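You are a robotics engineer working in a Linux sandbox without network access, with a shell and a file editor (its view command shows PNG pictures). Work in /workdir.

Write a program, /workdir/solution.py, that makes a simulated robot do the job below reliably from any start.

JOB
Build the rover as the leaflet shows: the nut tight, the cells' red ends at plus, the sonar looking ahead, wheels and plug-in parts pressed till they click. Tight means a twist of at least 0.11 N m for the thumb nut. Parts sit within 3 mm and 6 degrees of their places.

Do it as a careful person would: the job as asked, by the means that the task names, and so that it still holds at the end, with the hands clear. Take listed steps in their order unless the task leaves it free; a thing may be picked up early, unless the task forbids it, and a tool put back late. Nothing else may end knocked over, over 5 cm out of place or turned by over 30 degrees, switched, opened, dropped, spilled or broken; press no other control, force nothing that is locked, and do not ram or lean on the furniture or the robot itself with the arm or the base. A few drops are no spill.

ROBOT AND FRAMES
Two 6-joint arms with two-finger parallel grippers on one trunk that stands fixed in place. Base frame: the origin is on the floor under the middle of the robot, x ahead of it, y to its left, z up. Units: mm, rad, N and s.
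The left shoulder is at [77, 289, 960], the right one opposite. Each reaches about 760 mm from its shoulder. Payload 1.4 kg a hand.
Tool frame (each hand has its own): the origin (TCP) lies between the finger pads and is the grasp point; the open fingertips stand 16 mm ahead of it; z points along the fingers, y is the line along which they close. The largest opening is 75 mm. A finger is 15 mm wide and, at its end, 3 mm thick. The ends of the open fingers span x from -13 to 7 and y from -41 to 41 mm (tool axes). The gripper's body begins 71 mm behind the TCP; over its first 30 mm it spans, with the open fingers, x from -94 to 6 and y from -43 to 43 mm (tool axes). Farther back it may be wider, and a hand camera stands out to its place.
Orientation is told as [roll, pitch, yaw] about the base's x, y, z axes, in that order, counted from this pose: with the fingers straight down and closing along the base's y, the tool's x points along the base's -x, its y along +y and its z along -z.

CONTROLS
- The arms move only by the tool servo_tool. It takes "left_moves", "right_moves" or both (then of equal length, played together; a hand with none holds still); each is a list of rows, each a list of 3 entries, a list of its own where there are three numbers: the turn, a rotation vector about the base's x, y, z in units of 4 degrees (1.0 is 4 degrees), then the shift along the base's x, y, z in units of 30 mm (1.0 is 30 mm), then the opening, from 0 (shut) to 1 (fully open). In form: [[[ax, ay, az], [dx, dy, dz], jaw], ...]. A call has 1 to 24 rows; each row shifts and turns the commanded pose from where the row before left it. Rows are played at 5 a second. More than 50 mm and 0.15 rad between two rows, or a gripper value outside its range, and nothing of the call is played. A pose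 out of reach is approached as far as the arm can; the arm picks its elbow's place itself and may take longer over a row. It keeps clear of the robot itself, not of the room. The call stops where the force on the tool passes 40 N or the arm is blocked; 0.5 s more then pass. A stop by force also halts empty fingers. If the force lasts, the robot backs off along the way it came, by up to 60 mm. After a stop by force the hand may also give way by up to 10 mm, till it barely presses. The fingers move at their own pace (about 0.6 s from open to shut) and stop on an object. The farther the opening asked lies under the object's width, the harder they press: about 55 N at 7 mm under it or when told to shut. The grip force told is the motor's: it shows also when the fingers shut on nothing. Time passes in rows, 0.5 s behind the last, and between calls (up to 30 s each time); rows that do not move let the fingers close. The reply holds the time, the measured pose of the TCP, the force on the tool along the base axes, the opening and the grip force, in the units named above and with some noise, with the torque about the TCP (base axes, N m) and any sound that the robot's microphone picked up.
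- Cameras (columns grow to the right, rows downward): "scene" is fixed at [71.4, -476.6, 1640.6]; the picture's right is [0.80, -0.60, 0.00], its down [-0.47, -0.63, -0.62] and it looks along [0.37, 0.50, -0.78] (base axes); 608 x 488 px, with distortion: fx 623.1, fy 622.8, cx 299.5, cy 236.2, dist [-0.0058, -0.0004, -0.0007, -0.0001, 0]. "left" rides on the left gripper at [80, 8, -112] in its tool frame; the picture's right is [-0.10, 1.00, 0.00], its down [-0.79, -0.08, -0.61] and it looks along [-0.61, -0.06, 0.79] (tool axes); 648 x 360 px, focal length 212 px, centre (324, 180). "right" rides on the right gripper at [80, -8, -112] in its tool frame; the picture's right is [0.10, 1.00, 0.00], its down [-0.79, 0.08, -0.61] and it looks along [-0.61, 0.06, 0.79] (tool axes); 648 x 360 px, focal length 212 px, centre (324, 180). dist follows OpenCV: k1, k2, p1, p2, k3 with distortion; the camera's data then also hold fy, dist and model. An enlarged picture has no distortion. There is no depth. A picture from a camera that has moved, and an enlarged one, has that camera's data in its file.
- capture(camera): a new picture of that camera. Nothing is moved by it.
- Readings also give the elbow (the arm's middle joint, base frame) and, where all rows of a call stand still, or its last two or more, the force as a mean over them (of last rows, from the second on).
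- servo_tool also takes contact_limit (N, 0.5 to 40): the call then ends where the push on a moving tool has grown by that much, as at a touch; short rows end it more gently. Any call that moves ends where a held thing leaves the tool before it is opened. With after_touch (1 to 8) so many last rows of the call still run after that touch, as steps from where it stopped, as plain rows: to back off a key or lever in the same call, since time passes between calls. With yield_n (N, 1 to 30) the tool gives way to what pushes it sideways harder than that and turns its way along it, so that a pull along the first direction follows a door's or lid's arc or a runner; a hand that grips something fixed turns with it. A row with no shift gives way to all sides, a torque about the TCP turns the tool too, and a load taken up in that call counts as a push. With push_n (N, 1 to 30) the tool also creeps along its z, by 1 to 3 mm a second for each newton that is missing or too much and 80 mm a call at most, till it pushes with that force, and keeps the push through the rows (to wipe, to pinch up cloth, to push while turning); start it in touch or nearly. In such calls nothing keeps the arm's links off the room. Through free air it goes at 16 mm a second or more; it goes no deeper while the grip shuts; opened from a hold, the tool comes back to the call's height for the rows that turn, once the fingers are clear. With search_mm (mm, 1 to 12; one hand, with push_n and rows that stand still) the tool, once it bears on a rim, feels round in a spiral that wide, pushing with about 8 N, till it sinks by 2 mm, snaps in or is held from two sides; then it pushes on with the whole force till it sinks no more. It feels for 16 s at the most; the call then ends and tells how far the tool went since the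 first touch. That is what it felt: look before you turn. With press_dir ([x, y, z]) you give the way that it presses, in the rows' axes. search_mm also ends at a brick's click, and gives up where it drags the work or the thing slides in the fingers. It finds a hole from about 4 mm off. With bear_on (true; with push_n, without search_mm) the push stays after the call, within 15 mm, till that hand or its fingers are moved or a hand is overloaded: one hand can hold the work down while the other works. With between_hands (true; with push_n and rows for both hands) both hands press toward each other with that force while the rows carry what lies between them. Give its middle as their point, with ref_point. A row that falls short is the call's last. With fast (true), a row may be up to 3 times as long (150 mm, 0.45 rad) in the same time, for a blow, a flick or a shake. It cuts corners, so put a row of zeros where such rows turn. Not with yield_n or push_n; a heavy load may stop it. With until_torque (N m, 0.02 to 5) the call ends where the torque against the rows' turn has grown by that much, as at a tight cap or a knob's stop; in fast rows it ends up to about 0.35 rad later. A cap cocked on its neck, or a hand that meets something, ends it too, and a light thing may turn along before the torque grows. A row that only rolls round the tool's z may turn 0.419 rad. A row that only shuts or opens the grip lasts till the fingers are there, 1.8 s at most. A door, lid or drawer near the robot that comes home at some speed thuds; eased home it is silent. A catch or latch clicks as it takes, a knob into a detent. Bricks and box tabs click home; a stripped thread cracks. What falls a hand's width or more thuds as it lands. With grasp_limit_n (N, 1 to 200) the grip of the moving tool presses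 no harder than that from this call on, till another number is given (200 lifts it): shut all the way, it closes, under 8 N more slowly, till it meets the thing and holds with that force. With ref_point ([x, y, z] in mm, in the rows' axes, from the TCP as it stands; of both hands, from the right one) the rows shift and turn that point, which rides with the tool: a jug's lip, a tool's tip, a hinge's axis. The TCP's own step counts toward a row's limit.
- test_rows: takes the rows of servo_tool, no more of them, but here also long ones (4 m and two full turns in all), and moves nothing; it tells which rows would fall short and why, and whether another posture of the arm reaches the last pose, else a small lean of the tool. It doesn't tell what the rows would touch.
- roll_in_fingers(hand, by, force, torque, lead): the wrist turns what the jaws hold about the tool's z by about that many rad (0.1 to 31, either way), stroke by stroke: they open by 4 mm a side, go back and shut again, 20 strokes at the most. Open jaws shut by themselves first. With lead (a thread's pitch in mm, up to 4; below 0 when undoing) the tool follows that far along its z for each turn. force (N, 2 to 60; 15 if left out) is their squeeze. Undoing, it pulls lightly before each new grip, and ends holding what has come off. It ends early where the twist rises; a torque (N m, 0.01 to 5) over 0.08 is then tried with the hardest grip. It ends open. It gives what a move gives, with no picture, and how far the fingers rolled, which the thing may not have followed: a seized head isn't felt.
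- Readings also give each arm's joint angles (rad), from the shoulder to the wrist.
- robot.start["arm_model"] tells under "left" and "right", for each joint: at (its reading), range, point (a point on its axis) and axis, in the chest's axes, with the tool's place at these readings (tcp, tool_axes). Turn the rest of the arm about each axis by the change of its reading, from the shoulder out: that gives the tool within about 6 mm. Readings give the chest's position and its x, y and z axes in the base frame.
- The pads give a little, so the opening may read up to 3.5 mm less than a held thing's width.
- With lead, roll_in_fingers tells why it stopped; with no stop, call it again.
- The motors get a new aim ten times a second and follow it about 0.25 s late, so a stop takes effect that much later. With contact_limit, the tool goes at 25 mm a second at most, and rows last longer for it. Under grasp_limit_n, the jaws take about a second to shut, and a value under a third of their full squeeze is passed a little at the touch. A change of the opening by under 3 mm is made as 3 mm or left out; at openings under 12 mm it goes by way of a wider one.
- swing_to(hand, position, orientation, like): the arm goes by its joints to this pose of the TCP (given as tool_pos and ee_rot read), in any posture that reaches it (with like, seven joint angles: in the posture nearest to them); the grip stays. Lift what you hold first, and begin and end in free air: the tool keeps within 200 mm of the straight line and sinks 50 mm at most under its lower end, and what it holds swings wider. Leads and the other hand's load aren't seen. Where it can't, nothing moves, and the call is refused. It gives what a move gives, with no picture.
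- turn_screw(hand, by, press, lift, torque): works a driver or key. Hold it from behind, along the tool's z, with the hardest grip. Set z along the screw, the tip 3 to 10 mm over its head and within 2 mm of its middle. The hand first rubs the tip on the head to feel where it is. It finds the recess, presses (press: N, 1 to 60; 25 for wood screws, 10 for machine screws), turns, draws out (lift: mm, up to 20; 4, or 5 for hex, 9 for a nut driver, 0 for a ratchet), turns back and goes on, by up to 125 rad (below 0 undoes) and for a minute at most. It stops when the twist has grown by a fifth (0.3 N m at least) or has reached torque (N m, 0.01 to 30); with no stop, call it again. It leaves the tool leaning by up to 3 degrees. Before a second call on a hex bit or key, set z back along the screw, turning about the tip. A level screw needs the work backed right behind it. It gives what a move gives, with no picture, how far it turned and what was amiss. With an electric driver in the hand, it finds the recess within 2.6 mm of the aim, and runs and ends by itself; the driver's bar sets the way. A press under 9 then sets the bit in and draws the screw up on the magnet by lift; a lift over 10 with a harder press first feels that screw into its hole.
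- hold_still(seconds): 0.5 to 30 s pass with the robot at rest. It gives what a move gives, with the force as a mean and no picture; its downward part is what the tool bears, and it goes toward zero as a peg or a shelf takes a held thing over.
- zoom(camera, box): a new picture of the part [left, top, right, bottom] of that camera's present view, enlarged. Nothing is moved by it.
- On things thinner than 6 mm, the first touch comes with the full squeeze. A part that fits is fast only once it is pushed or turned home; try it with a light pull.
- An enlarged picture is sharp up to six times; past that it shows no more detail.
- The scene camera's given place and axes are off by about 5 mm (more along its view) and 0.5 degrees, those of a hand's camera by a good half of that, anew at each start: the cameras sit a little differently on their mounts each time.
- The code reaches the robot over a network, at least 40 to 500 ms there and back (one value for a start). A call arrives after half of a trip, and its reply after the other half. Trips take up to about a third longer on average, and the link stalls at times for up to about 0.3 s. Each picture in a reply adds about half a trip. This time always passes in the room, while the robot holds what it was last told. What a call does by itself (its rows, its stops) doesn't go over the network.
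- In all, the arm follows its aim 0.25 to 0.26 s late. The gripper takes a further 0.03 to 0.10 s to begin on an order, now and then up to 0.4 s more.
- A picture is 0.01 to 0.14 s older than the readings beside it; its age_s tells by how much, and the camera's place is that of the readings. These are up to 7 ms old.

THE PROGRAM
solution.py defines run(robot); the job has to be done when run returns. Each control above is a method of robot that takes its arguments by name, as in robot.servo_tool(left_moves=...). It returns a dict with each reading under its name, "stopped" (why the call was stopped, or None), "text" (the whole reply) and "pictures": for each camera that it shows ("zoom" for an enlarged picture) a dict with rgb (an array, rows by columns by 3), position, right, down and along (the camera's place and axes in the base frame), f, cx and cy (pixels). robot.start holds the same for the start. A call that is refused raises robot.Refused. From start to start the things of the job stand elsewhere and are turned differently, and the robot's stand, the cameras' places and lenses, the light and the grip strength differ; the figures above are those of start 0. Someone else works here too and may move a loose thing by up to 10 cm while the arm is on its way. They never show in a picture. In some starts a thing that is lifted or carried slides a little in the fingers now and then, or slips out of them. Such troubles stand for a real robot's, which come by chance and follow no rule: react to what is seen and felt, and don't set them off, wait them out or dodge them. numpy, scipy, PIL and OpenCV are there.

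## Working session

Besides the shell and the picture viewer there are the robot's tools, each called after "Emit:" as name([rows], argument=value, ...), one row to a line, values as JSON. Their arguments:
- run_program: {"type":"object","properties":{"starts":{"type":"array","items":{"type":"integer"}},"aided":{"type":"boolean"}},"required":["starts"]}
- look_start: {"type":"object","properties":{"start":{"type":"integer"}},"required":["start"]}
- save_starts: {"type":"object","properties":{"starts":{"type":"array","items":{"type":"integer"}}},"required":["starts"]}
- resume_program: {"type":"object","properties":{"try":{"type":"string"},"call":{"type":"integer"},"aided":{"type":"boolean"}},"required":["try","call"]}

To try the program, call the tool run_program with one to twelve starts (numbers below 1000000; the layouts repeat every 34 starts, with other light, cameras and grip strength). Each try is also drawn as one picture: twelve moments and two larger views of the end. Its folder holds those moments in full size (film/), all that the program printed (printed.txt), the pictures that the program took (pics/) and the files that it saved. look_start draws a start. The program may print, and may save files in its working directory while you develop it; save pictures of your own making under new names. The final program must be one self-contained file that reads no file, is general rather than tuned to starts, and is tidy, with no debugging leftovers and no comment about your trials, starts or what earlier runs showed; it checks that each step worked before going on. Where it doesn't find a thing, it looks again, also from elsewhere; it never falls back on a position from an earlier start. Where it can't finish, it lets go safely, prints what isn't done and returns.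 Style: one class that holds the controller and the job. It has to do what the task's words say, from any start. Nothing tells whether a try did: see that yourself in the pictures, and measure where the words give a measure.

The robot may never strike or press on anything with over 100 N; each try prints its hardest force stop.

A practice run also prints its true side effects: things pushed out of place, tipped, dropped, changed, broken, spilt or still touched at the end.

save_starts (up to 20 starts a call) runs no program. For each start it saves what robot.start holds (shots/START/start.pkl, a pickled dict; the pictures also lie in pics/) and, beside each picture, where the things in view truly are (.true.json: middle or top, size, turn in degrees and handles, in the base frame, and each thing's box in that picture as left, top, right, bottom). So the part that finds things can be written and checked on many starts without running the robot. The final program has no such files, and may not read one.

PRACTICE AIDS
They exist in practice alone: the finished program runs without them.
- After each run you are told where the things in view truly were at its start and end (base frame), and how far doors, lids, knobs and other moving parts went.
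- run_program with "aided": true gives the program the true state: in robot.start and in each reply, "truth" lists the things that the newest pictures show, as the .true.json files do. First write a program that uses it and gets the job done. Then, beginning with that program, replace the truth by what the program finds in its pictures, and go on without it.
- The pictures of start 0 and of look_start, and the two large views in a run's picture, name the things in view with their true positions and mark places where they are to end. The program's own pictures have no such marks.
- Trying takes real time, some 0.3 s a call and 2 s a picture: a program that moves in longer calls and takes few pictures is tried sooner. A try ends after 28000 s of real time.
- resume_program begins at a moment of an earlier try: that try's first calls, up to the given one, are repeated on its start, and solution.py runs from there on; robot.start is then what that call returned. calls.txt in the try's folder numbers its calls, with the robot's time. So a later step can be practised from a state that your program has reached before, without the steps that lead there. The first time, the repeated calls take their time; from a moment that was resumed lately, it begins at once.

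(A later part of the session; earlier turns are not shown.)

View /workdir/runs/003_start0/film.png

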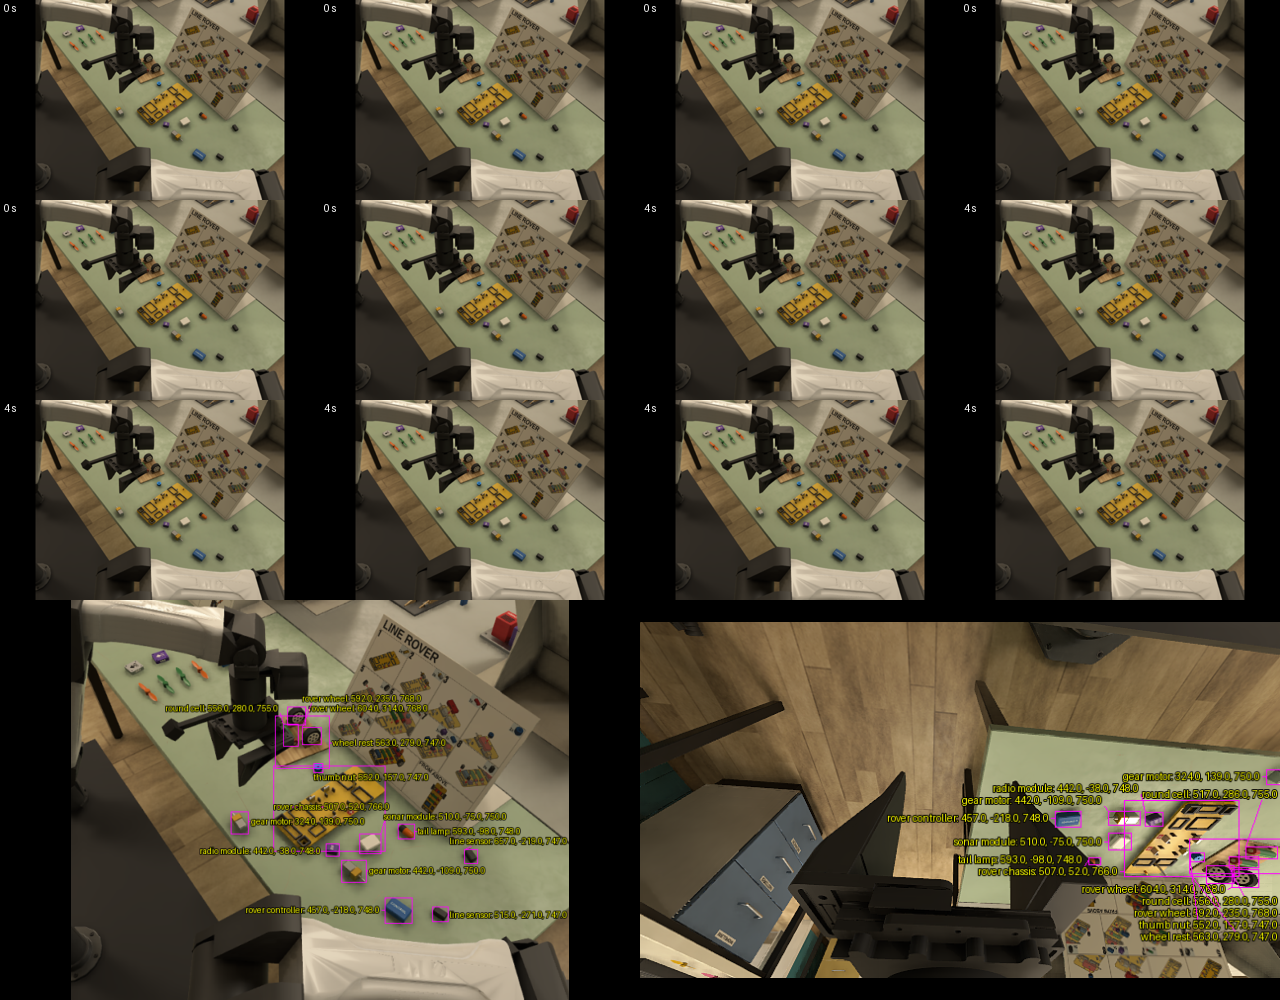

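View /workdir/runs/003_start0/pics/001_zoom.png

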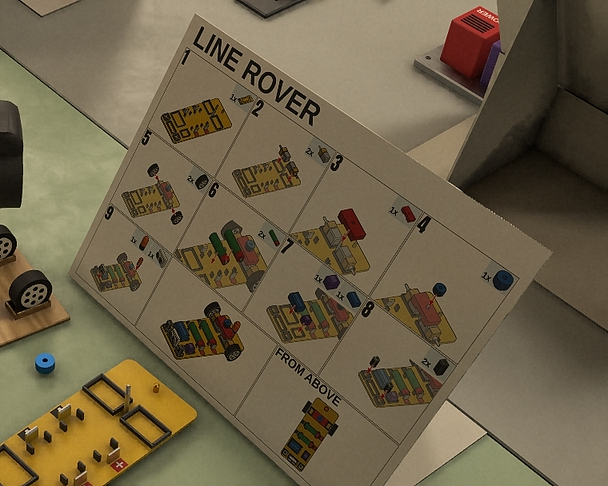

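View /workdir/runs/003_start0/pics/006_zoom.png

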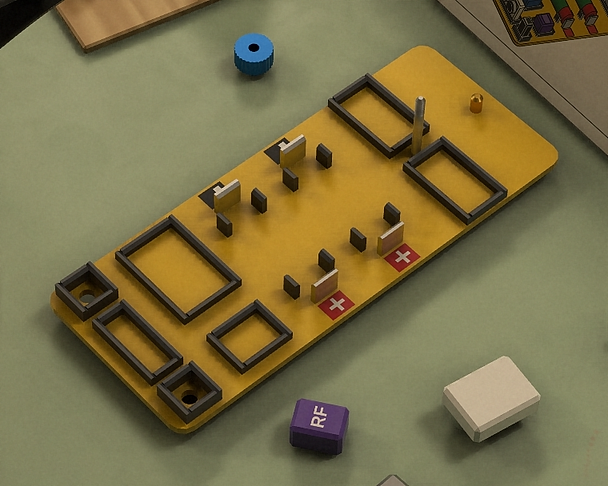

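View /workdir/runs/003_start0/pics/007_zoom.png

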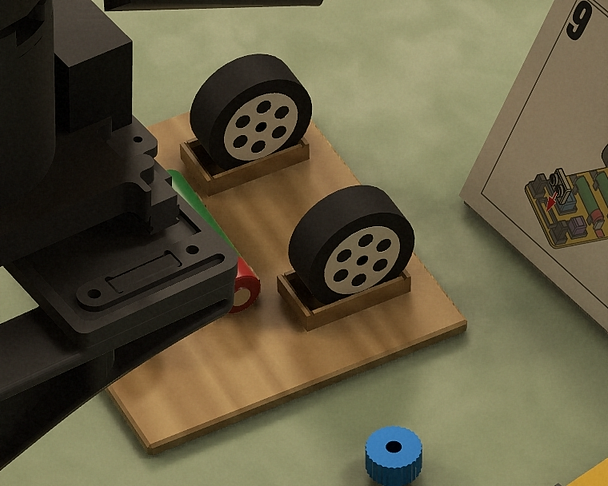

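```bash
cd /workdir; mkdir -p tmp; cat > mont.py <<'EOF'
import cv2, numpy as np, sys
def mont(files, out, cols=3, w=None, labels=None):
    ims=[cv2.imread(f) if isinstance(f,str) else f for f in files]
    if w: ims=[cv2.resize(i,(w,int(i.shape[0]*w/i.shape[1])),interpolation=cv2.INTER_AREA) for i in ims]
    H=max(i.shape[0] for i in ims); W=max(i.shape[1] for i in ims)
    rows=(len(ims)+cols-1)//cols
    M=np.zeros((rows*H,cols*W,3),np.uint8)
    for k,i in enumerate(ims):
        i=i.copy()
        if labels: cv2.putText(i,str(labels[k]),(4,18),0,0.6,(0,255,255),2)
        M[k//cols*H:k//cols*H+i.shape[0],k%cols*W:k%cols*W+i.shape[1]]=i
    cv2.imwrite(out,M)
if __name__=='__main__':
    mont(sys.argv[4:],sys.argv[1],int(sys.argv[2]),int(sys.argv[3]) or None,[f.split('/')[-1][:3] for f in sys.argv[4:]])
EOF
python3 -c "
from mont import mont
for k in range(3):
    s=list(range(12*k,min(34,12*k+12)))
    mont([f'shots/{i}/pics/000_scene.png' for i in s],f'tmp/m{k}.png',4,480,s)
"
python3 - <<'EOF'
import json,glob
for s in range(34):
    T={}
    for c in ['scene','left','right']:
        for t in json.load(open(f'/workdir/shots/{s}/pics/000_{c}.true.json'))['things']:
            T[(t['name'],tuple(t['centre']))]=t
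    print(s,len(T),'; '.join(f"{k[0].split()[-1] if k[0].split()[-1]!='module' else k[0].split()[0]} {int(k[1][0])},{int(k[1][1])},{int(k[1][2])} {int(t['yaw'])}/{t['tilt']}" for k,t in sorted(T.items())))
EOF
```

```text
0 16 motor 324,139,750 -94/90; motor 442,-109,750 -83/90; sensor 515,-271,747 39/90; sensor 657,-219,747 -36/90; clamp 496,405,746 164/0; radio 442,-38,748 40/0; cell 517,286,755 -98/9; cell 556,280,755 -98/9; chassis 507,52,766 -86/0; controller 457,-218,748 -76/0; wheel 592,235,768 172/90; wheel 604,314,768 172/90; sonar 510,-75,750 175/90; lamp 593,-98,748 -86/90; nut 552,157,747 19/0; rest 563,279,747 -98/0
1 16 motor 341,212,750 -61/90; motor 392,-56,750 -79/90; sensor 282,-159,747 -102/90; sensor 499,169,747 34/90; clamp 414,174,746 -146/0; radio 287,-93,748 -170/0; cell 432,296,755 -67/9; cell 468,311,755 -67/9; chassis 449,46,766 -91/0; controller 457,-244,748 -98/0; wheel 492,364,768 -157/90; wheel 523,291,768 -157/90; sonar 449,-66,750 36/90; lamp 336,-213,748 176/90; nut 544,171,747 -36/0; rest 474,314,747 -67/0
2 16 motor 341,243,750 -95/90; motor 391,-98,750 -116/90; sensor 308,-171,747 -102/90; sensor 330,-93,747 -11/90; clamp 486,464,746 -35/0; radio 491,-316,748 84/0; cell 453,299,755 -96/9; cell 493,295,755 -96/9; chassis 505,75,766 -92/0; controller 671,-197,748 175/0; wheel 530,251,768 174/90; wheel 538,331,768 174/90; propeller 355,695,746 -86/0; sonar 371,-194,750 63/90; lamp 470,-104,748 56/90; nut 543,181,747 -108/0
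3 16 motor 440,325,750 -73/90; motor 477,73,750 -106/90; sensor 459,-21,747 -42/90; sensor 536,-177,747 109/90; clamp 448,526,746 -62/0; radio 455,-145,748 60/0; cell 553,455,755 -105/9; cell 591,444,755 -105/9; chassis 501,201,766 81/0; controller 511,315,748 -2/0; wheel 621,394,768 165/90; wheel 642,471,768 165/90; propeller 405,795,746 -86/0; sonar 410,38,750 8/90; lamp 606,-53,748 47/90; nut 636,318,747 -42/0
4 16 motor 395,216,750 -97/90; motor 485,-158,750 -108/90; sensor 351,-314,747 153/90; sensor 359,-207,747 -180/90; clamp 553,409,746 150/0; radio 386,-71,748 101/0; cell 454,228,755 -92/9; cell 494,226,755 -92/9; chassis 442,56,766 -80/0; controller 334,195,748 126/0; wheel 535,185,768 178/90; wheel 538,265,768 178/90; propeller 355,645,746 -86/0; sonar 401,-263,750 -1/90; lamp 663,-161,748 172/90; nut 607,40,747 -78/0
5 16 motor 291,-248,750 -103/90; motor 294,-1,750 -118/90; sensor 353,-148,747 -103/90; sensor 475,-246,747 -111/90; clamp 353,247,746 41/0; radio 399,-259,748 70/0; cell 457,188,755 -89/9; cell 497,188,755 -89/9; chassis 435,-28,766 178/0; controller 552,-72,748 -35/0; wheel 538,229,768 -179/90; wheel 539,149,768 -179/90; propeller 305,545,746 -86/0; sonar 331,-438,750 -1/90; lamp 354,-203,748 -30/90; nut 563,54,747 -87/0
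6 16 motor 364,123,750 -127/90; motor 381,-221,750 -95/90; sensor 508,-160,747 122/90; sensor 522,-99,747 61/90; clamp 301,221,746 35/0; radio 486,-214,748 -9/0; cell 445,291,755 -117/9; cell 481,273,755 -117/9; chassis 406,-12,766 -91/0; controller 409,-114,748 1/0; wheel 500,218,768 153/90; wheel 536,290,768 153/90; sonar 300,-208,750 106/90; lamp 478,-361,748 -99/90; nut 502,82,747 40/0; rest 487,270,747 -117/0
7 16 motor 299,240,750 -120/90; motor 459,-29,750 -92/90; sensor 436,-213,747 127/90; sensor 533,-4,747 38/90; clamp 368,229,746 -10/0; radio 341,-313,748 -159/0; cell 459,302,755 -91/9; cell 499,302,755 -91/9; chassis 432,97,766 -86/0; controller 466,-132,748 -52/0; wheel 541,261,768 179/90; wheel 542,341,768 179/90; propeller 305,695,746 -86/0; sonar 370,-33,750 -142/90; lamp 401,-137,748 146/90; nut 538,197,747 -68/0
8 16 motor 348,131,750 -86/90; motor 371,-251,750 -55/90; sensor 463,-317,747 138/90; sensor 501,-132,747 6/90; clamp 424,329,746 10/0; radio 458,-380,748 -8/0; cell 435,199,755 -93/9; cell 475,197,755 -93/9; chassis 422,-41,766 -86/0; controller 599,-439,748 97/0; wheel 515,155,768 177/90; wheel 519,235,768 177/90; propeller 305,545,746 -86/0; sonar 340,-432,750 88/90; lamp 330,-168,748 74/90; nut 478,71,747 74/0
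9 16 motor 378,-10,750 -119/90; motor 396,-234,750 -111/90; sensor 256,-265,747 -130/90; sensor 463,-272,747 39/90; clamp 277,3,746 -155/0; radio 284,-218,748 119/0; cell 376,116,755 -62/9; cell 411,135,755 -62/9; chassis 388,-113,766 -90/0; controller 401,-415,748 51/0; wheel 429,190,768 -152/90; wheel 467,120,768 -152/90; propeller 307,495,746 -89/0; sonar 467,-225,750 177/90; lamp 304,-261,748 -171/90; nut 472,-12,747 -114/0
10 16 motor 305,210,750 -115/90; motor 362,-80,750 -77/90; sensor 328,-146,747 161/90; sensor 516,197,747 -16/90; clamp 673,376,746 -26/0; radio 469,-269,748 -18/0; cell 428,341,755 -77/9; cell 467,350,755 -77/9; chassis 391,89,766 -80/0; controller 521,-44,748 77/0; wheel 498,399,768 -167/90; wheel 516,321,768 -167/90; sonar 452,-136,750 -8/90; lamp 582,-163,748 -117/90; nut 442,187,747 -169/0; rest 473,352,747 -77/0
11 16 motor 291,-18,750 -59/90; motor 337,282,750 -80/90; sensor 462,206,747 -54/90; sensor 464,-111,747 -90/90; clamp 682,367,746 -120/0; radio 515,-141,748 -27/0; cell 405,386,755 -95/9; cell 445,383,755 -95/9; chassis 400,99,766 -79/0; controller 472,-264,748 39/0; wheel 483,339,768 175/90; wheel 490,419,768 175/90; sonar 525,-84,750 -62/90; lamp 612,-154,748 108/90; nut 549,228,747 139/0; rest 452,382,747 -95/0
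12 16 motor 320,127,750 -94/90; motor 484,-53,750 -102/90; sensor 348,-77,747 77/90; sensor 426,-32,747 -81/90; clamp 377,306,746 -127/0; radio 546,-281,748 -163/0; cell 490,320,755 -111/9; cell 527,306,755 -111/9; chassis 488,56,766 -95/0; controller 389,160,748 30/0; wheel 553,254,768 159/90; wheel 581,329,768 159/90; propeller 355,645,746 -86/0; sonar 495,-120,750 4/90; lamp 478,-266,748 -121/90; nut 490,162,747 -65/0
13 16 motor 273,-162,750 -106/90; motor 365,206,750 -78/90; sensor 353,-149,747 -5/90; sensor 503,-251,747 -3/90; clamp 306,298,746 -66/0; radio 215,-73,748 -67/0; cell 416,221,755 -91/9; cell 456,220,755 -91/9; chassis 383,-10,766 -90/0; controller 413,81,748 -90/0; wheel 497,179,768 179/90; wheel 499,259,768 179/90; propeller 255,595,746 -86/0; sonar 405,-157,750 74/90; lamp 477,-151,748 95/90; nut 512,105,747 53/0
14 16 motor 251,81,750 -108/90; motor 269,-230,750 -59/90; sensor 414,74,747 -140/90; sensor 462,33,747 174/90; clamp 308,148,746 98/0; radio 320,-190,748 -9/0; cell 395,219,755 -87/9; cell 435,222,755 -87/9; chassis 339,-85,766 -100/0; controller 386,-197,748 6/0; wheel 475,264,768 -177/90; wheel 479,184,768 -177/90; sonar 631,-325,750 89/90; lamp 393,-295,748 -36/90; nut 506,-28,747 163/0; rest 442,222,747 -87/0
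15 16 motor 266,-80,750 -87/90; motor 388,178,750 -85/90; sensor 335,-159,747 -159/90; sensor 458,-145,747 -11/90; clamp 226,107,746 89/0; radio 518,-220,748 -120/0; cell 392,372,755 -103/9; cell 431,363,755 -103/9; chassis 388,70,766 -87/0; controller 218,21,748 59/0; wheel 463,315,768 167/90; wheel 481,393,768 167/90; sonar 404,-86,750 88/90; lamp 268,-164,748 -161/90; nut 400,238,747 -129/0; rest 438,362,747 -103/0
16 16 motor 237,-1,750 -93/90; motor 362,-313,750 -87/90; sensor 325,-371,747 -3/90; sensor 425,-234,747 -99/90; clamp 286,83,746 98/0; radio 376,-395,748 128/0; cell 392,152,755 -103/9; cell 431,143,755 -103/9; chassis 364,-132,766 -80/0; controller 395,9,748 -58/0; wheel 463,95,768 167/90; wheel 481,173,768 167/90; sonar 277,-327,750 4/90; lamp 518,-449,748 -78/90; nut 492,-12,747 155/0; rest 437,141,747 -103/0
17 16 motor 238,166,750 -107/90; motor 317,-109,750 -52/90; sensor 365,-216,747 -61/90; sensor 369,-162,747 102/90; clamp 360,105,746 113/0; radio 337,-278,748 -31/0; cell 350,245,755 -97/9; cell 390,240,755 -97/9; chassis 389,-5,766 -94/0; controller 224,16,748 -170/0; wheel 427,195,768 173/90; wheel 437,274,768 173/90; sonar 309,-202,750 49/90; lamp 505,-323,748 -2/90; nut 503,136,747 68/0; rest 397,239,747 -97/0
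18 16 motor 242,41,750 -86/90; motor 419,-314,750 -125/90; sensor 358,-38,747 131/90; sensor 519,-360,747 -119/90; clamp 379,298,746 -160/0; radio 233,-445,748 -146/0; cell 399,115,755 -98/9; cell 438,109,755 -98/9; chassis 343,-136,766 -83/0; controller 353,-400,748 -63/0; wheel 474,63,768 172/90; wheel 485,143,768 172/90; propeller 307,495,746 -89/0; sonar 464,-484,750 35/90; lamp 312,-231,748 -164/90; nut 514,-81,747 -61/0
19 16 motor 231,32,750 -77/90; motor 273,291,750 -115/90; sensor 304,205,747 -54/90; sensor 315,-267,747 58/90; clamp 285,421,746 -3/0; radio 334,-1,748 174/0; cell 400,349,755 -92/9; cell 440,348,755 -92/9; chassis 388,87,766 -90/0; controller 582,-172,748 -127/0; wheel 481,306,768 178/90; wheel 484,386,768 178/90; sonar 414,-3,750 -98/90; lamp 281,-34,748 -70/90; nut 463,215,747 23/0; rest 447,348,747 -92/0
20 16 motor 406,124,750 -112/90; motor 487,-147,750 -98/90; sensor 537,-165,747 -144/90; sensor 559,-360,747 139/90; clamp 394,296,746 133/0; radio 444,-109,748 -166/0; cell 503,239,755 -87/9; cell 543,241,755 -87/9; chassis 495,9,766 -96/0; controller 388,-126,748 162/0; wheel 583,283,768 -177/90; wheel 587,203,768 -177/90; propeller 355,595,746 -86/0; sonar 396,-205,750 -24/90; lamp 410,-287,748 136/90; nut 567,132,747 -84/0
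21 16 motor 363,150,750 -113/90; motor 443,-205,750 -88/90; sensor 503,-141,747 143/90; sensor 695,-335,747 -29/90; clamp 388,274,746 -68/0; radio 474,-358,748 83/0; cell 508,239,755 -80/9; cell 547,245,755 -80/9; chassis 459,-4,766 -111/0; controller 382,-141,748 -142/0; wheel 582,292,768 -170/90; wheel 595,213,768 -170/90; propeller 355,595,746 -86/0; sonar 362,-267,750 -49/90; lamp 445,-307,748 -52/90; nut 576,129,747 -177/0
22 16 motor 326,-165,750 -108/90; motor 340,52,750 -100/90; sensor 273,-185,747 165/90; sensor 468,-286,747 141/90; clamp 324,246,746 63/0; radio 598,-263,748 -164/0; cell 403,184,755 -77/9; cell 442,193,755 -77/9; chassis 392,-53,766 -91/0; controller 421,-142,748 -173/0; wheel 473,241,768 -167/90; wheel 491,163,768 -167/90; sonar 515,-177,750 -133/90; lamp 333,-324,748 -99/90; nut 557,7,747 -156/0; rest 448,194,747 -77/0
23 16 motor 374,208,750 -91/90; motor 440,-99,750 -61/90; sensor 458,-224,747 -9/90; sensor 630,126,747 -79/90; clamp 358,318,746 56/0; radio 554,-25,748 -27/0; cell 467,321,755 -112/9; cell 504,306,755 -112/9; chassis 470,80,766 -98/0; controller 504,-133,748 10/0; wheel 527,253,768 158/90; wheel 558,327,768 158/90; sonar 406,-176,750 -53/90; lamp 621,-174,748 81/90; nut 609,177,747 -121/0; rest 510,303,747 -112/0
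24 16 motor 362,288,750 -71/90; motor 365,-103,750 -85/90; sensor 381,-1,747 83/90; sensor 420,-101,747 76/90; clamp 363,387,746 -128/0; radio 427,12,748 -162/0; cell 515,339,755 -88/9; cell 555,340,755 -88/9; chassis 447,131,766 -98/0; controller 537,-90,748 -48/0; wheel 596,381,768 -178/90; wheel 598,301,768 -178/90; propeller 355,695,746 -86/0; sonar 482,-13,750 -130/90; lamp 335,-239,748 -66/90; nut 554,231,747 64/0
25 16 motor 355,204,750 -67/90; motor 460,-50,750 -90/90; sensor 434,-140,747 -77/90; sensor 608,-16,747 94/90; clamp 419,265,746 126/0; radio 636,-299,748 -13/0; cell 514,276,755 -88/9; cell 554,277,755 -88/9; chassis 434,59,766 -91/0; controller 584,-179,748 -147/0; wheel 595,318,768 -178/90; wheel 597,238,768 -178/90; propeller 355,645,746 -86/0; sonar 490,-128,750 139/90; lamp 372,-128,748 -150/90; nut 531,152,747 -67/0
26 16 motor 311,108,750 -126/90; motor 323,-219,750 -95/90; sensor 276,-63,747 108/90; sensor 407,-288,747 57/90; clamp 474,382,746 -2/0; radio 314,-347,748 126/0; cell 401,123,755 -78/9; cell 440,132,755 -78/9; chassis 458,-83,766 109/0; controller 288,-288,748 -89/0; wheel 472,180,768 -168/90; wheel 489,102,768 -168/90; propeller 305,545,746 -86/0; sonar 547,-428,750 53/90; lamp 284,-127,748 -123/90; nut 569,45,747 -1/0
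27 16 motor 333,-275,750 -113/90; motor 444,35,750 -101/90; sensor 378,-212,747 -59/90; sensor 522,-303,747 69/90; clamp 321,296,746 -170/0; radio 347,-401,748 145/0; cell 442,202,755 -62/9; cell 478,221,755 -62/9; chassis 403,-76,766 -88/0; controller 527,91,748 160/0; wheel 496,276,768 -152/90; wheel 533,205,768 -152/90; propeller 305,545,746 -86/0; sonar 517,-172,750 -29/90; lamp 432,-312,748 -101/90; nut 569,-29,747 46/0
28 16 motor 331,-262,750 -68/90; motor 388,46,750 -52/90; sensor 488,-353,747 45/90; sensor 528,-297,747 -93/90; clamp 468,32,746 -100/0; radio 413,-388,748 27/0; cell 408,181,755 -91/9; cell 448,180,755 -91/9; chassis 403,-137,766 -75/0; controller 360,-397,748 -80/0; wheel 490,140,768 179/90; wheel 491,220,768 179/90; propeller 305,495,746 -86/0; sonar 453,-277,750 -31/90; lamp 510,-418,748 -31/90; nut 531,-9,747 154/0
29 16 motor 340,-223,750 -90/90; motor 461,-12,750 -109/90; sensor 282,-214,747 103/90; sensor 518,-251,747 126/90; clamp 380,4,746 -31/0; radio 541,-48,748 -16/0; cell 395,236,755 -97/9; cell 434,231,755 -97/9; chassis 369,-121,766 -95/0; controller 559,-186,748 -67/0; wheel 471,186,768 173/90; wheel 481,266,768 173/90; propeller 305,545,746 -86/0; sonar 409,-408,750 -117/90; lamp 396,-240,748 167/90; nut 516,11,747 153/0
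30 16 motor 429,56,750 -85/90; motor 437,-268,750 -50/90; sensor 382,-55,747 9/90; sensor 467,-435,747 -100/90; clamp 534,-16,746 -171/0; radio 434,-58,748 -98/0; cell 503,141,755 -95/9; cell 543,138,755 -95/9; chassis 455,-149,766 88/0; controller 348,-392,748 96/0; wheel 582,95,768 175/90; wheel 588,175,768 175/90; propeller 355,495,746 -86/0; sonar 343,-307,750 21/90; lamp 611,-373,748 119/90; nut 609,-82,747 12/0
31 16 motor 319,-160,750 -90/90; motor 346,169,750 -110/90; sensor 306,40,747 -34/90; sensor 569,126,747 -11/90; clamp 429,379,746 -89/0; radio 308,-31,748 -114/0; cell 435,252,755 -92/9; cell 475,251,755 -92/9; chassis 448,-33,766 176/0; controller 313,-309,748 -169/0; wheel 515,209,768 178/90; wheel 518,289,768 178/90; sonar 421,-211,750 -124/90; lamp 519,-212,748 -56/90; nut 550,-45,747 28/0; rest 481,250,747 -92/0
32 16 motor 294,-163,750 -59/90; motor 353,156,750 -93/90; sensor 299,-71,747 84/90; sensor 362,-209,747 -144/90; clamp 595,349,746 -119/0; radio 329,-301,748 148/0; cell 410,153,755 -99/9; cell 450,146,755 -99/9; chassis 453,-16,766 -92/0; controller 522,-123,748 132/0; wheel 485,100,768 171/90; wheel 498,179,768 171/90; propeller 305,595,746 -86/0; sonar 369,-146,750 98/90; lamp 459,-247,748 46/90; nut 569,153,747 -63/0
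33 16 motor 363,-162,750 -74/90; motor 445,99,750 -55/90; sensor 489,-190,747 -77/90; sensor 664,-324,747 -126/90; clamp 413,294,746 100/0; radio 399,-276,748 32/0; cell 515,242,755 -94/9; cell 555,239,755 -94/9; chassis 488,-32,766 -104/0; controller 444,-413,748 116/0; wheel 594,196,768 176/90; wheel 600,276,768 176/90; propeller 355,595,746 -86/0; sonar 520,-403,750 12/90; lamp 666,-264,748 -56/90; nut 604,98,747 121/0
```

View /workdir/tmp/m0.png

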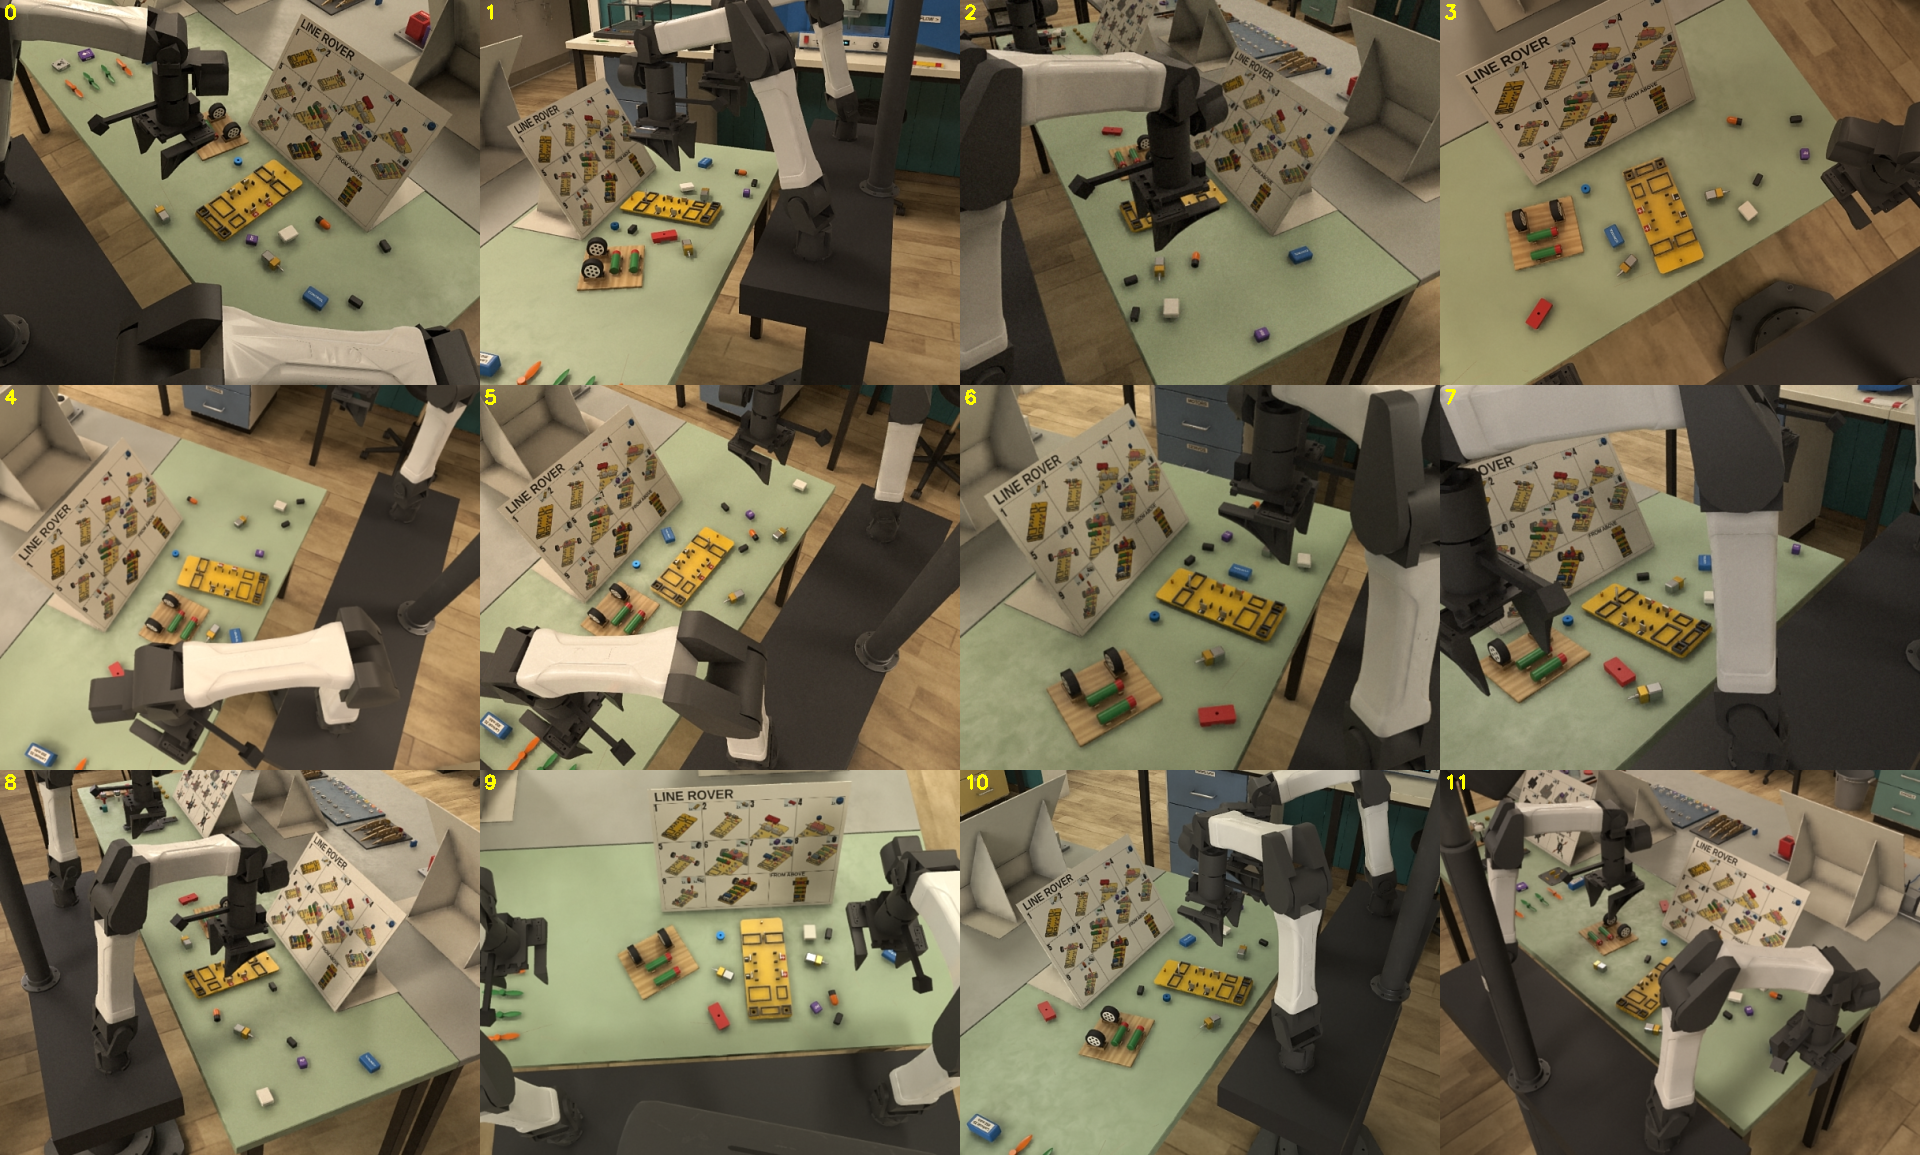

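View /workdir/tmp/m1.png

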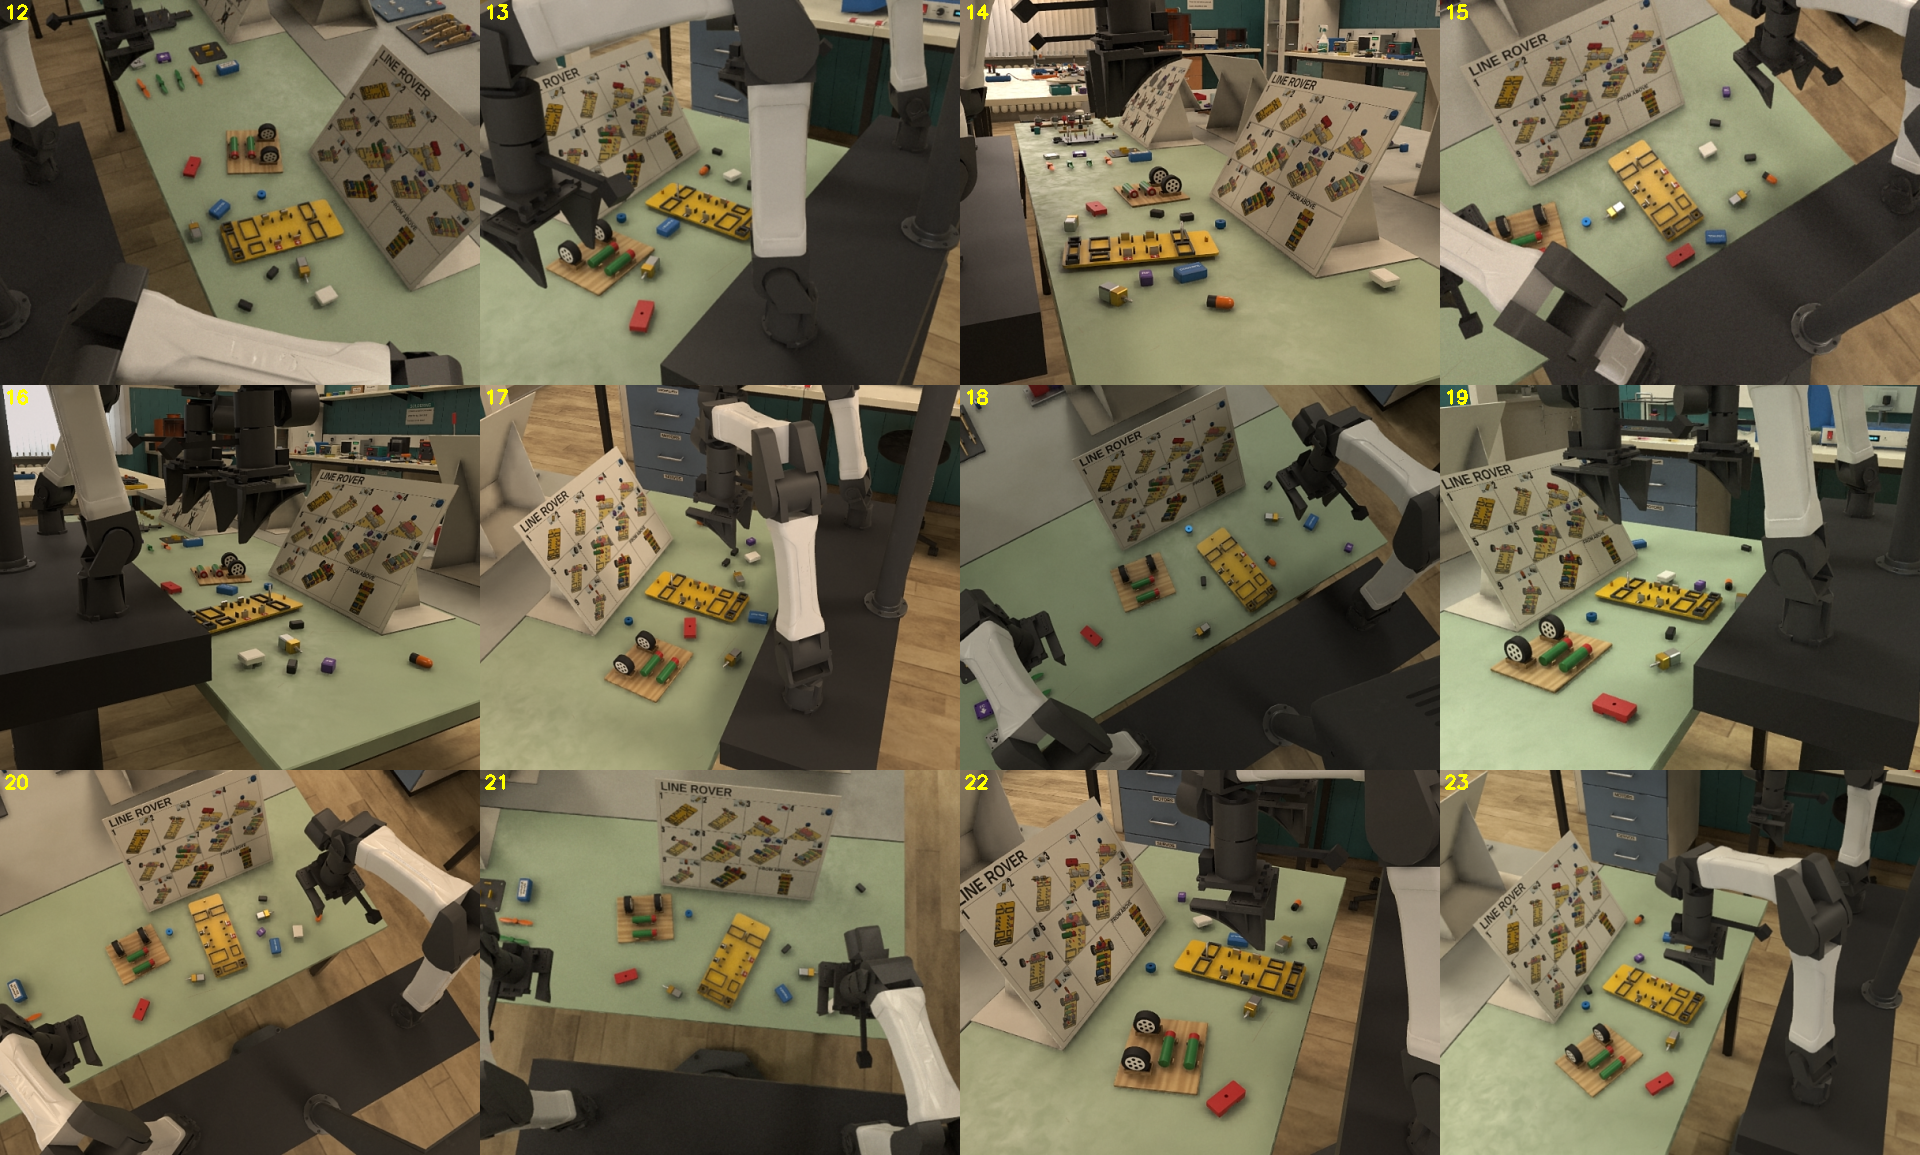

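View /workdir/tmp/m2.png

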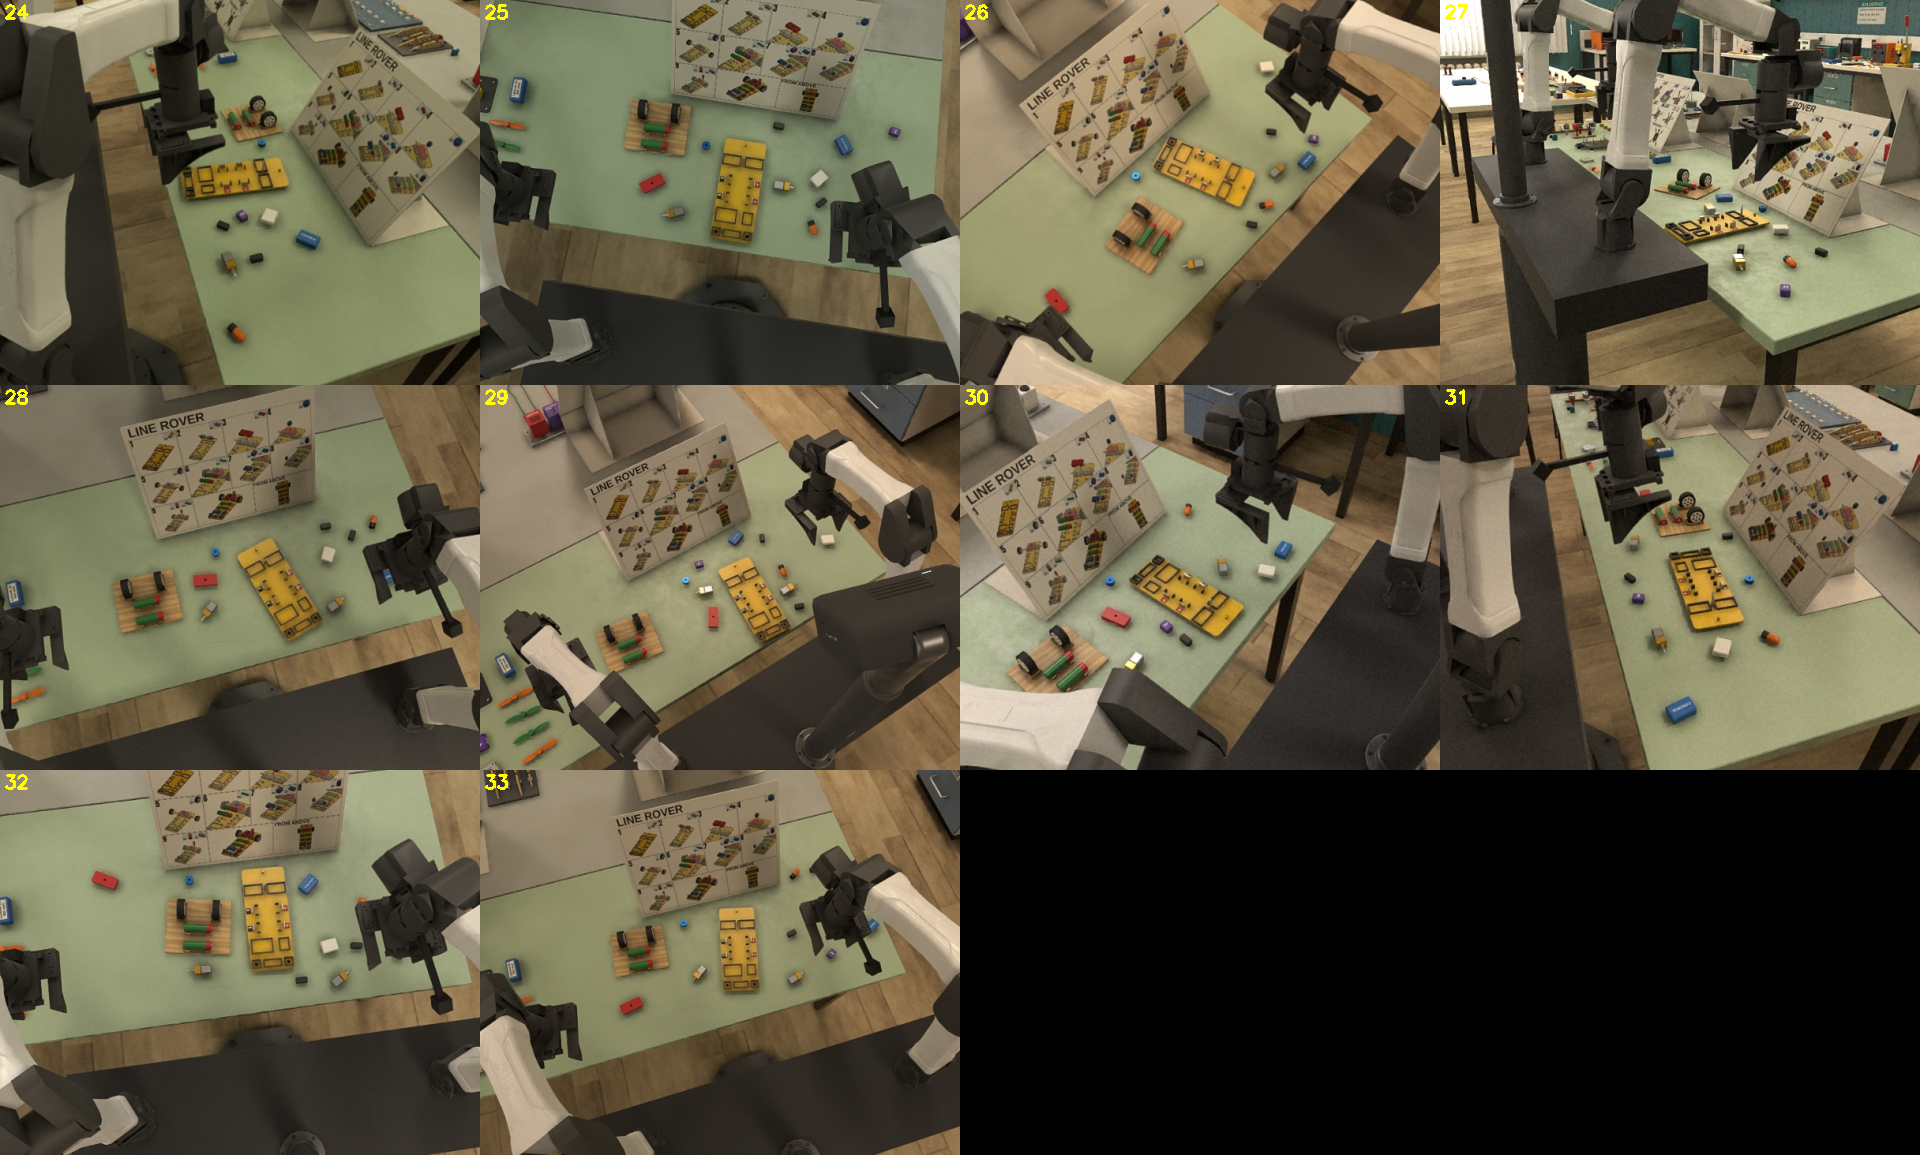

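```bash
cd /workdir; python3 - <<'EOF'
import pickle,numpy as np
for s in range(34):
    d=pickle.load(open(f'shots/{s}/start.pkl','rb'))
    p=d['pictures']['scene']
    l=d['pictures']['left']
    print(s,p['position'],np.round(p['along'],2),p['f'],p['rgb'].shape,l['f'],l['rgb'].shape,'dist' in l,d['left_tool_pos'],d['right_tool_pos'],d['chest position'])
EOF
```

```text
0 [  71.4 -476.6 1640.6] [ 0.37  0.5  -0.78] 623.1 (488, 608, 3) 211.9 (360, 648, 3) False [316.0, 97.6, 960.3] [261.3, -464.9, 956.5] [0.0, 0.1, 960.0]
1 [ -16.1 1112.8 1400.9] [ 0.27 -0.85 -0.46] 663.3 (488, 608, 3) 211.9 (360, 648, 3) False [353.3, 176.4, 959.6] [314.4, -110.5, 986.5] [0.0, -0.0, 960.2]
2 [ 181.9 -647.1 1434.2] [ 0.37  0.69 -0.62] 549.8 (488, 608, 3) 211.9 (360, 648, 3) False [258.1, 464.3, 956.2] [349.4, -180.4, 958.9] [0.1, -0.1, 959.9]
3 [ 286.5  292.3 1780.3] [ 0.23 -0.14 -0.96] 605.9 (488, 608, 3) 211.9 (360, 648, 3) False [228.8, 502.5, 995.0] [267.0, -71.1, 1006.0] [-0.1, -0.1, 960.1]
4 [ 181.4  524.4 1693.6] [ 0.22 -0.46 -0.86] 486.9 (488, 608, 3) 211.9 (360, 648, 3) False [267.8, 455.0, 1011.2] [256.9, -467.5, 1006.8] [-0.0, 0.1, 960.0]
5 [  50.9  445.3 1655.2] [ 0.3  -0.45 -0.84] 522.2 (488, 608, 3) 211.9 (360, 648, 3) False [288.1, 423.7, 957.3] [326.8, -218.7, 992.4] [0.0, -0.0, 960.0]
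6 [ 123.5  647.2 1451.9] [ 0.35 -0.67 -0.66] 639.7 (488, 608, 3) 211.9 (360, 648, 3) False [260.4, 75.3, 1018.5] [304.0, -134.3, 959.8] [-0.0, -0.0, 959.9]
7 [-111.9  652.9 1366. ] [ 0.54 -0.64 -0.55] 662.6 (488, 608, 3) 211.9 (360, 648, 3) False [270.7, 455.9, 995.5] [308.2, -122.9, 990.1] [0.1, 0.1, 959.9]
8 [  39.2 -999.5 1712.1] [ 0.28  0.69 -0.66] 663.3 (488, 608, 3) 211.9 (360, 648, 3) False [292.5, 417.1, 981.8] [317.0, -235.0, 994.5] [-0.1, 0.1, 960.1]
9 [  39.1   25.  1783.8] [ 0.34 -0.02 -0.94] 592.5 (488, 608, 3) 211.9 (360, 648, 3) False [312.7, 360.7, 958.0] [310.5, -297.2, 959.2] [-0.1, -0.0, 960.0]
10 [-117.9  980.7 1671. ] [ 0.4  -0.66 -0.63] 663.3 (488, 608, 3) 211.9 (360, 648, 3) False [298.9, 148.0, 986.2] [318.1, -95.1, 959.9] [0.1, -0.2, 960.0]
11 [-276.9 -701.8 1777. ] [ 0.52  0.55 -0.65] 663.3 (488, 608, 3) 211.9 (360, 648, 3) False [330.1, 218.4, 990.6] [284.3, -424.2, 955.7] [0.0, -0.1, 960.0]
12 [ 137.2 -536.5 1632.2] [ 0.26  0.62 -0.74] 663.3 (488, 608, 3) 211.9 (360, 648, 3) False [261.8, 467.6, 957.0] [262.9, -458.6, 1002.4] [0.1, 0.0, 960.0]
13 [-106.9  749.3 1345.8] [ 0.45 -0.74 -0.51] 663.3 (488, 608, 3) 211.9 (360, 648, 3) False [275.8, 443.2, 981.3] [303.1, -137.3, 959.0] [0.0, -0.1, 960.0]
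14 [ 144.7 -876.1 1105.8] [ 0.33  0.9  -0.28] 663.3 (488, 608, 3) 211.9 (360, 648, 3) False [314.4, 105.5, 960.3] [286.6, -163.8, 1003.5] [0.0, 0.1, 960.2]
15 [ -29.6  292.2 1749.6] [ 0.36 -0.24 -0.9 ] 619.4 (488, 608, 3) 211.9 (360, 648, 3) False [281.7, 438.2, 1006.8] [336.4, -203.4, 959.2] [-0.1, -0.2, 959.9]
16 [ -49.9 -926.4 1099.6] [ 0.43  0.86 -0.27] 602.1 (488, 608, 3) 211.9 (360, 648, 3) False [269.6, -14.5, 962.2] [256.7, -299.0, 959.3] [0.1, 0.1, 960.0]
17 [ -16.8  896.3 1583.1] [ 0.29 -0.74 -0.61] 663.3 (488, 608, 3) 211.9 (360, 648, 3) False [267.5, 44.4, 995.7] [358.2, -316.4, 959.1] [0.2, -0.0, 960.2]
18 [  90.3  127.7 1809.4] [ 0.26 -0.15 -0.95] 499.7 (488, 608, 3) 211.9 (360, 648, 3) False [304.9, 382.1, 956.7] [326.8, -318.4, 960.0] [0.1, -0.0, 959.9]
19 [ -25.5  865.6 1185.4] [ 0.39 -0.83 -0.39] 624.0 (488, 608, 3) 211.9 (360, 648, 3) False [340.9, 263.6, 986.4] [267.3, -47.8, 959.3] [0.0, 0.0, 960.0]
20 [ 152.6  128.3 1792.9] [ 0.24 -0.13 -0.96] 476.0 (488, 608, 3) 211.9 (360, 648, 3) False [277.5, 439.0, 957.2] [364.4, -244.3, 960.3] [0.0, 0.1, 960.0]
21 [ 220.    17.9 1834.4] [ 0.22  0.02 -0.98] 535.6 (488, 608, 3) 211.9 (360, 648, 3) False [288.7, 423.1, 958.3] [318.3, -231.2, 959.9] [0.0, -0.2, 960.0]
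22 [ 203.4  680.9 1369.8] [ 0.28 -0.74 -0.62] 625.6 (488, 608, 3) 211.9 (360, 648, 3) False [322.2, 86.5, 959.5] [325.3, -223.2, 980.6] [-0.0, 0.0, 960.2]
23 [ 107.8  893.7 1712.1] [ 0.25 -0.68 -0.69] 663.3 (488, 608, 3) 211.9 (360, 648, 3) False [299.2, 144.4, 959.7] [277.8, -435.2, 955.4] [-0.1, 0.1, 960.1]
24 [ 233.3 -564.8 1438.8] [ 0.21  0.67 -0.71] 536.5 (488, 608, 3) 211.9 (360, 648, 3) False [269.6, 576.6, 961.7] [268.9, -27.8, 987.5] [-0.0, 0.0, 959.9]
25 [ 224.9   84.5 1823.1] [ 0.19  0.03 -0.98] 581.8 (488, 608, 3) 211.9 (360, 648, 3) False [267.2, 459.3, 956.7] [291.2, -161.2, 995.4] [0.0, -0.1, 960.2]
26 [ 150.4  261.  1826. ] [ 0.25 -0.26 -0.93] 590.0 (488, 608, 3) 211.9 (360, 648, 3) False [290.4, 420.6, 991.1] [305.9, -249.3, 1000.2] [0.0, 0.1, 960.0]
27 [ -218.8 -1072.9  1223.1] [ 0.45  0.84 -0.3 ] 663.3 (488, 608, 3) 211.9 (360, 648, 3) False [300.7, 392.2, 959.0] [324.2, -295.7, 958.7] [-0.1, 0.0, 960.1]
28 [ 165.1   30.1 1788. ] [ 0.28 -0.07 -0.96] 556.3 (488, 608, 3) 211.9 (360, 648, 3) False [313.2, 361.7, 957.9] [282.3, -324.9, 958.8] [0.1, 0.0, 960.0]
29 [ -87.8  280.4 2063.1] [ 0.39 -0.25 -0.89] 663.3 (488, 608, 3) 211.9 (360, 648, 3) False [300.0, 396.5, 956.2] [336.6, -294.9, 985.8] [0.1, 0.0, 960.0]
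30 [  24.3  418.2 1619. ] [ 0.4  -0.54 -0.74] 663.3 (488, 608, 3) 211.9 (360, 648, 3) False [303.1, 395.0, 961.0] [311.9, -239.8, 959.8] [-0.0, 0.1, 960.0]
31 [ 193.2 -695.2 1363.9] [ 0.23  0.75 -0.62] 557.1 (488, 608, 3) 211.9 (360, 648, 3) False [310.6, 246.6, 997.2] [265.8, -63.9, 959.8] [-0.1, 0.2, 959.9]
32 [ 167.2  103.6 1815.9] [ 0.19 -0.03 -0.98] 602.3 (488, 608, 3) 211.9 (360, 648, 3) False [276.9, 439.3, 958.0] [277.4, -186.1, 1018.8] [-0.0, 0.1, 960.0]
33 [ 162.8  116.9 1783.4] [ 0.3  -0.09 -0.95] 494.1 (488, 608, 3) 211.9 (360, 648, 3) False [285.7, 420.5, 982.1] [364.9, -204.4, 960.2] [-0.1, -0.2, 960.1]
```

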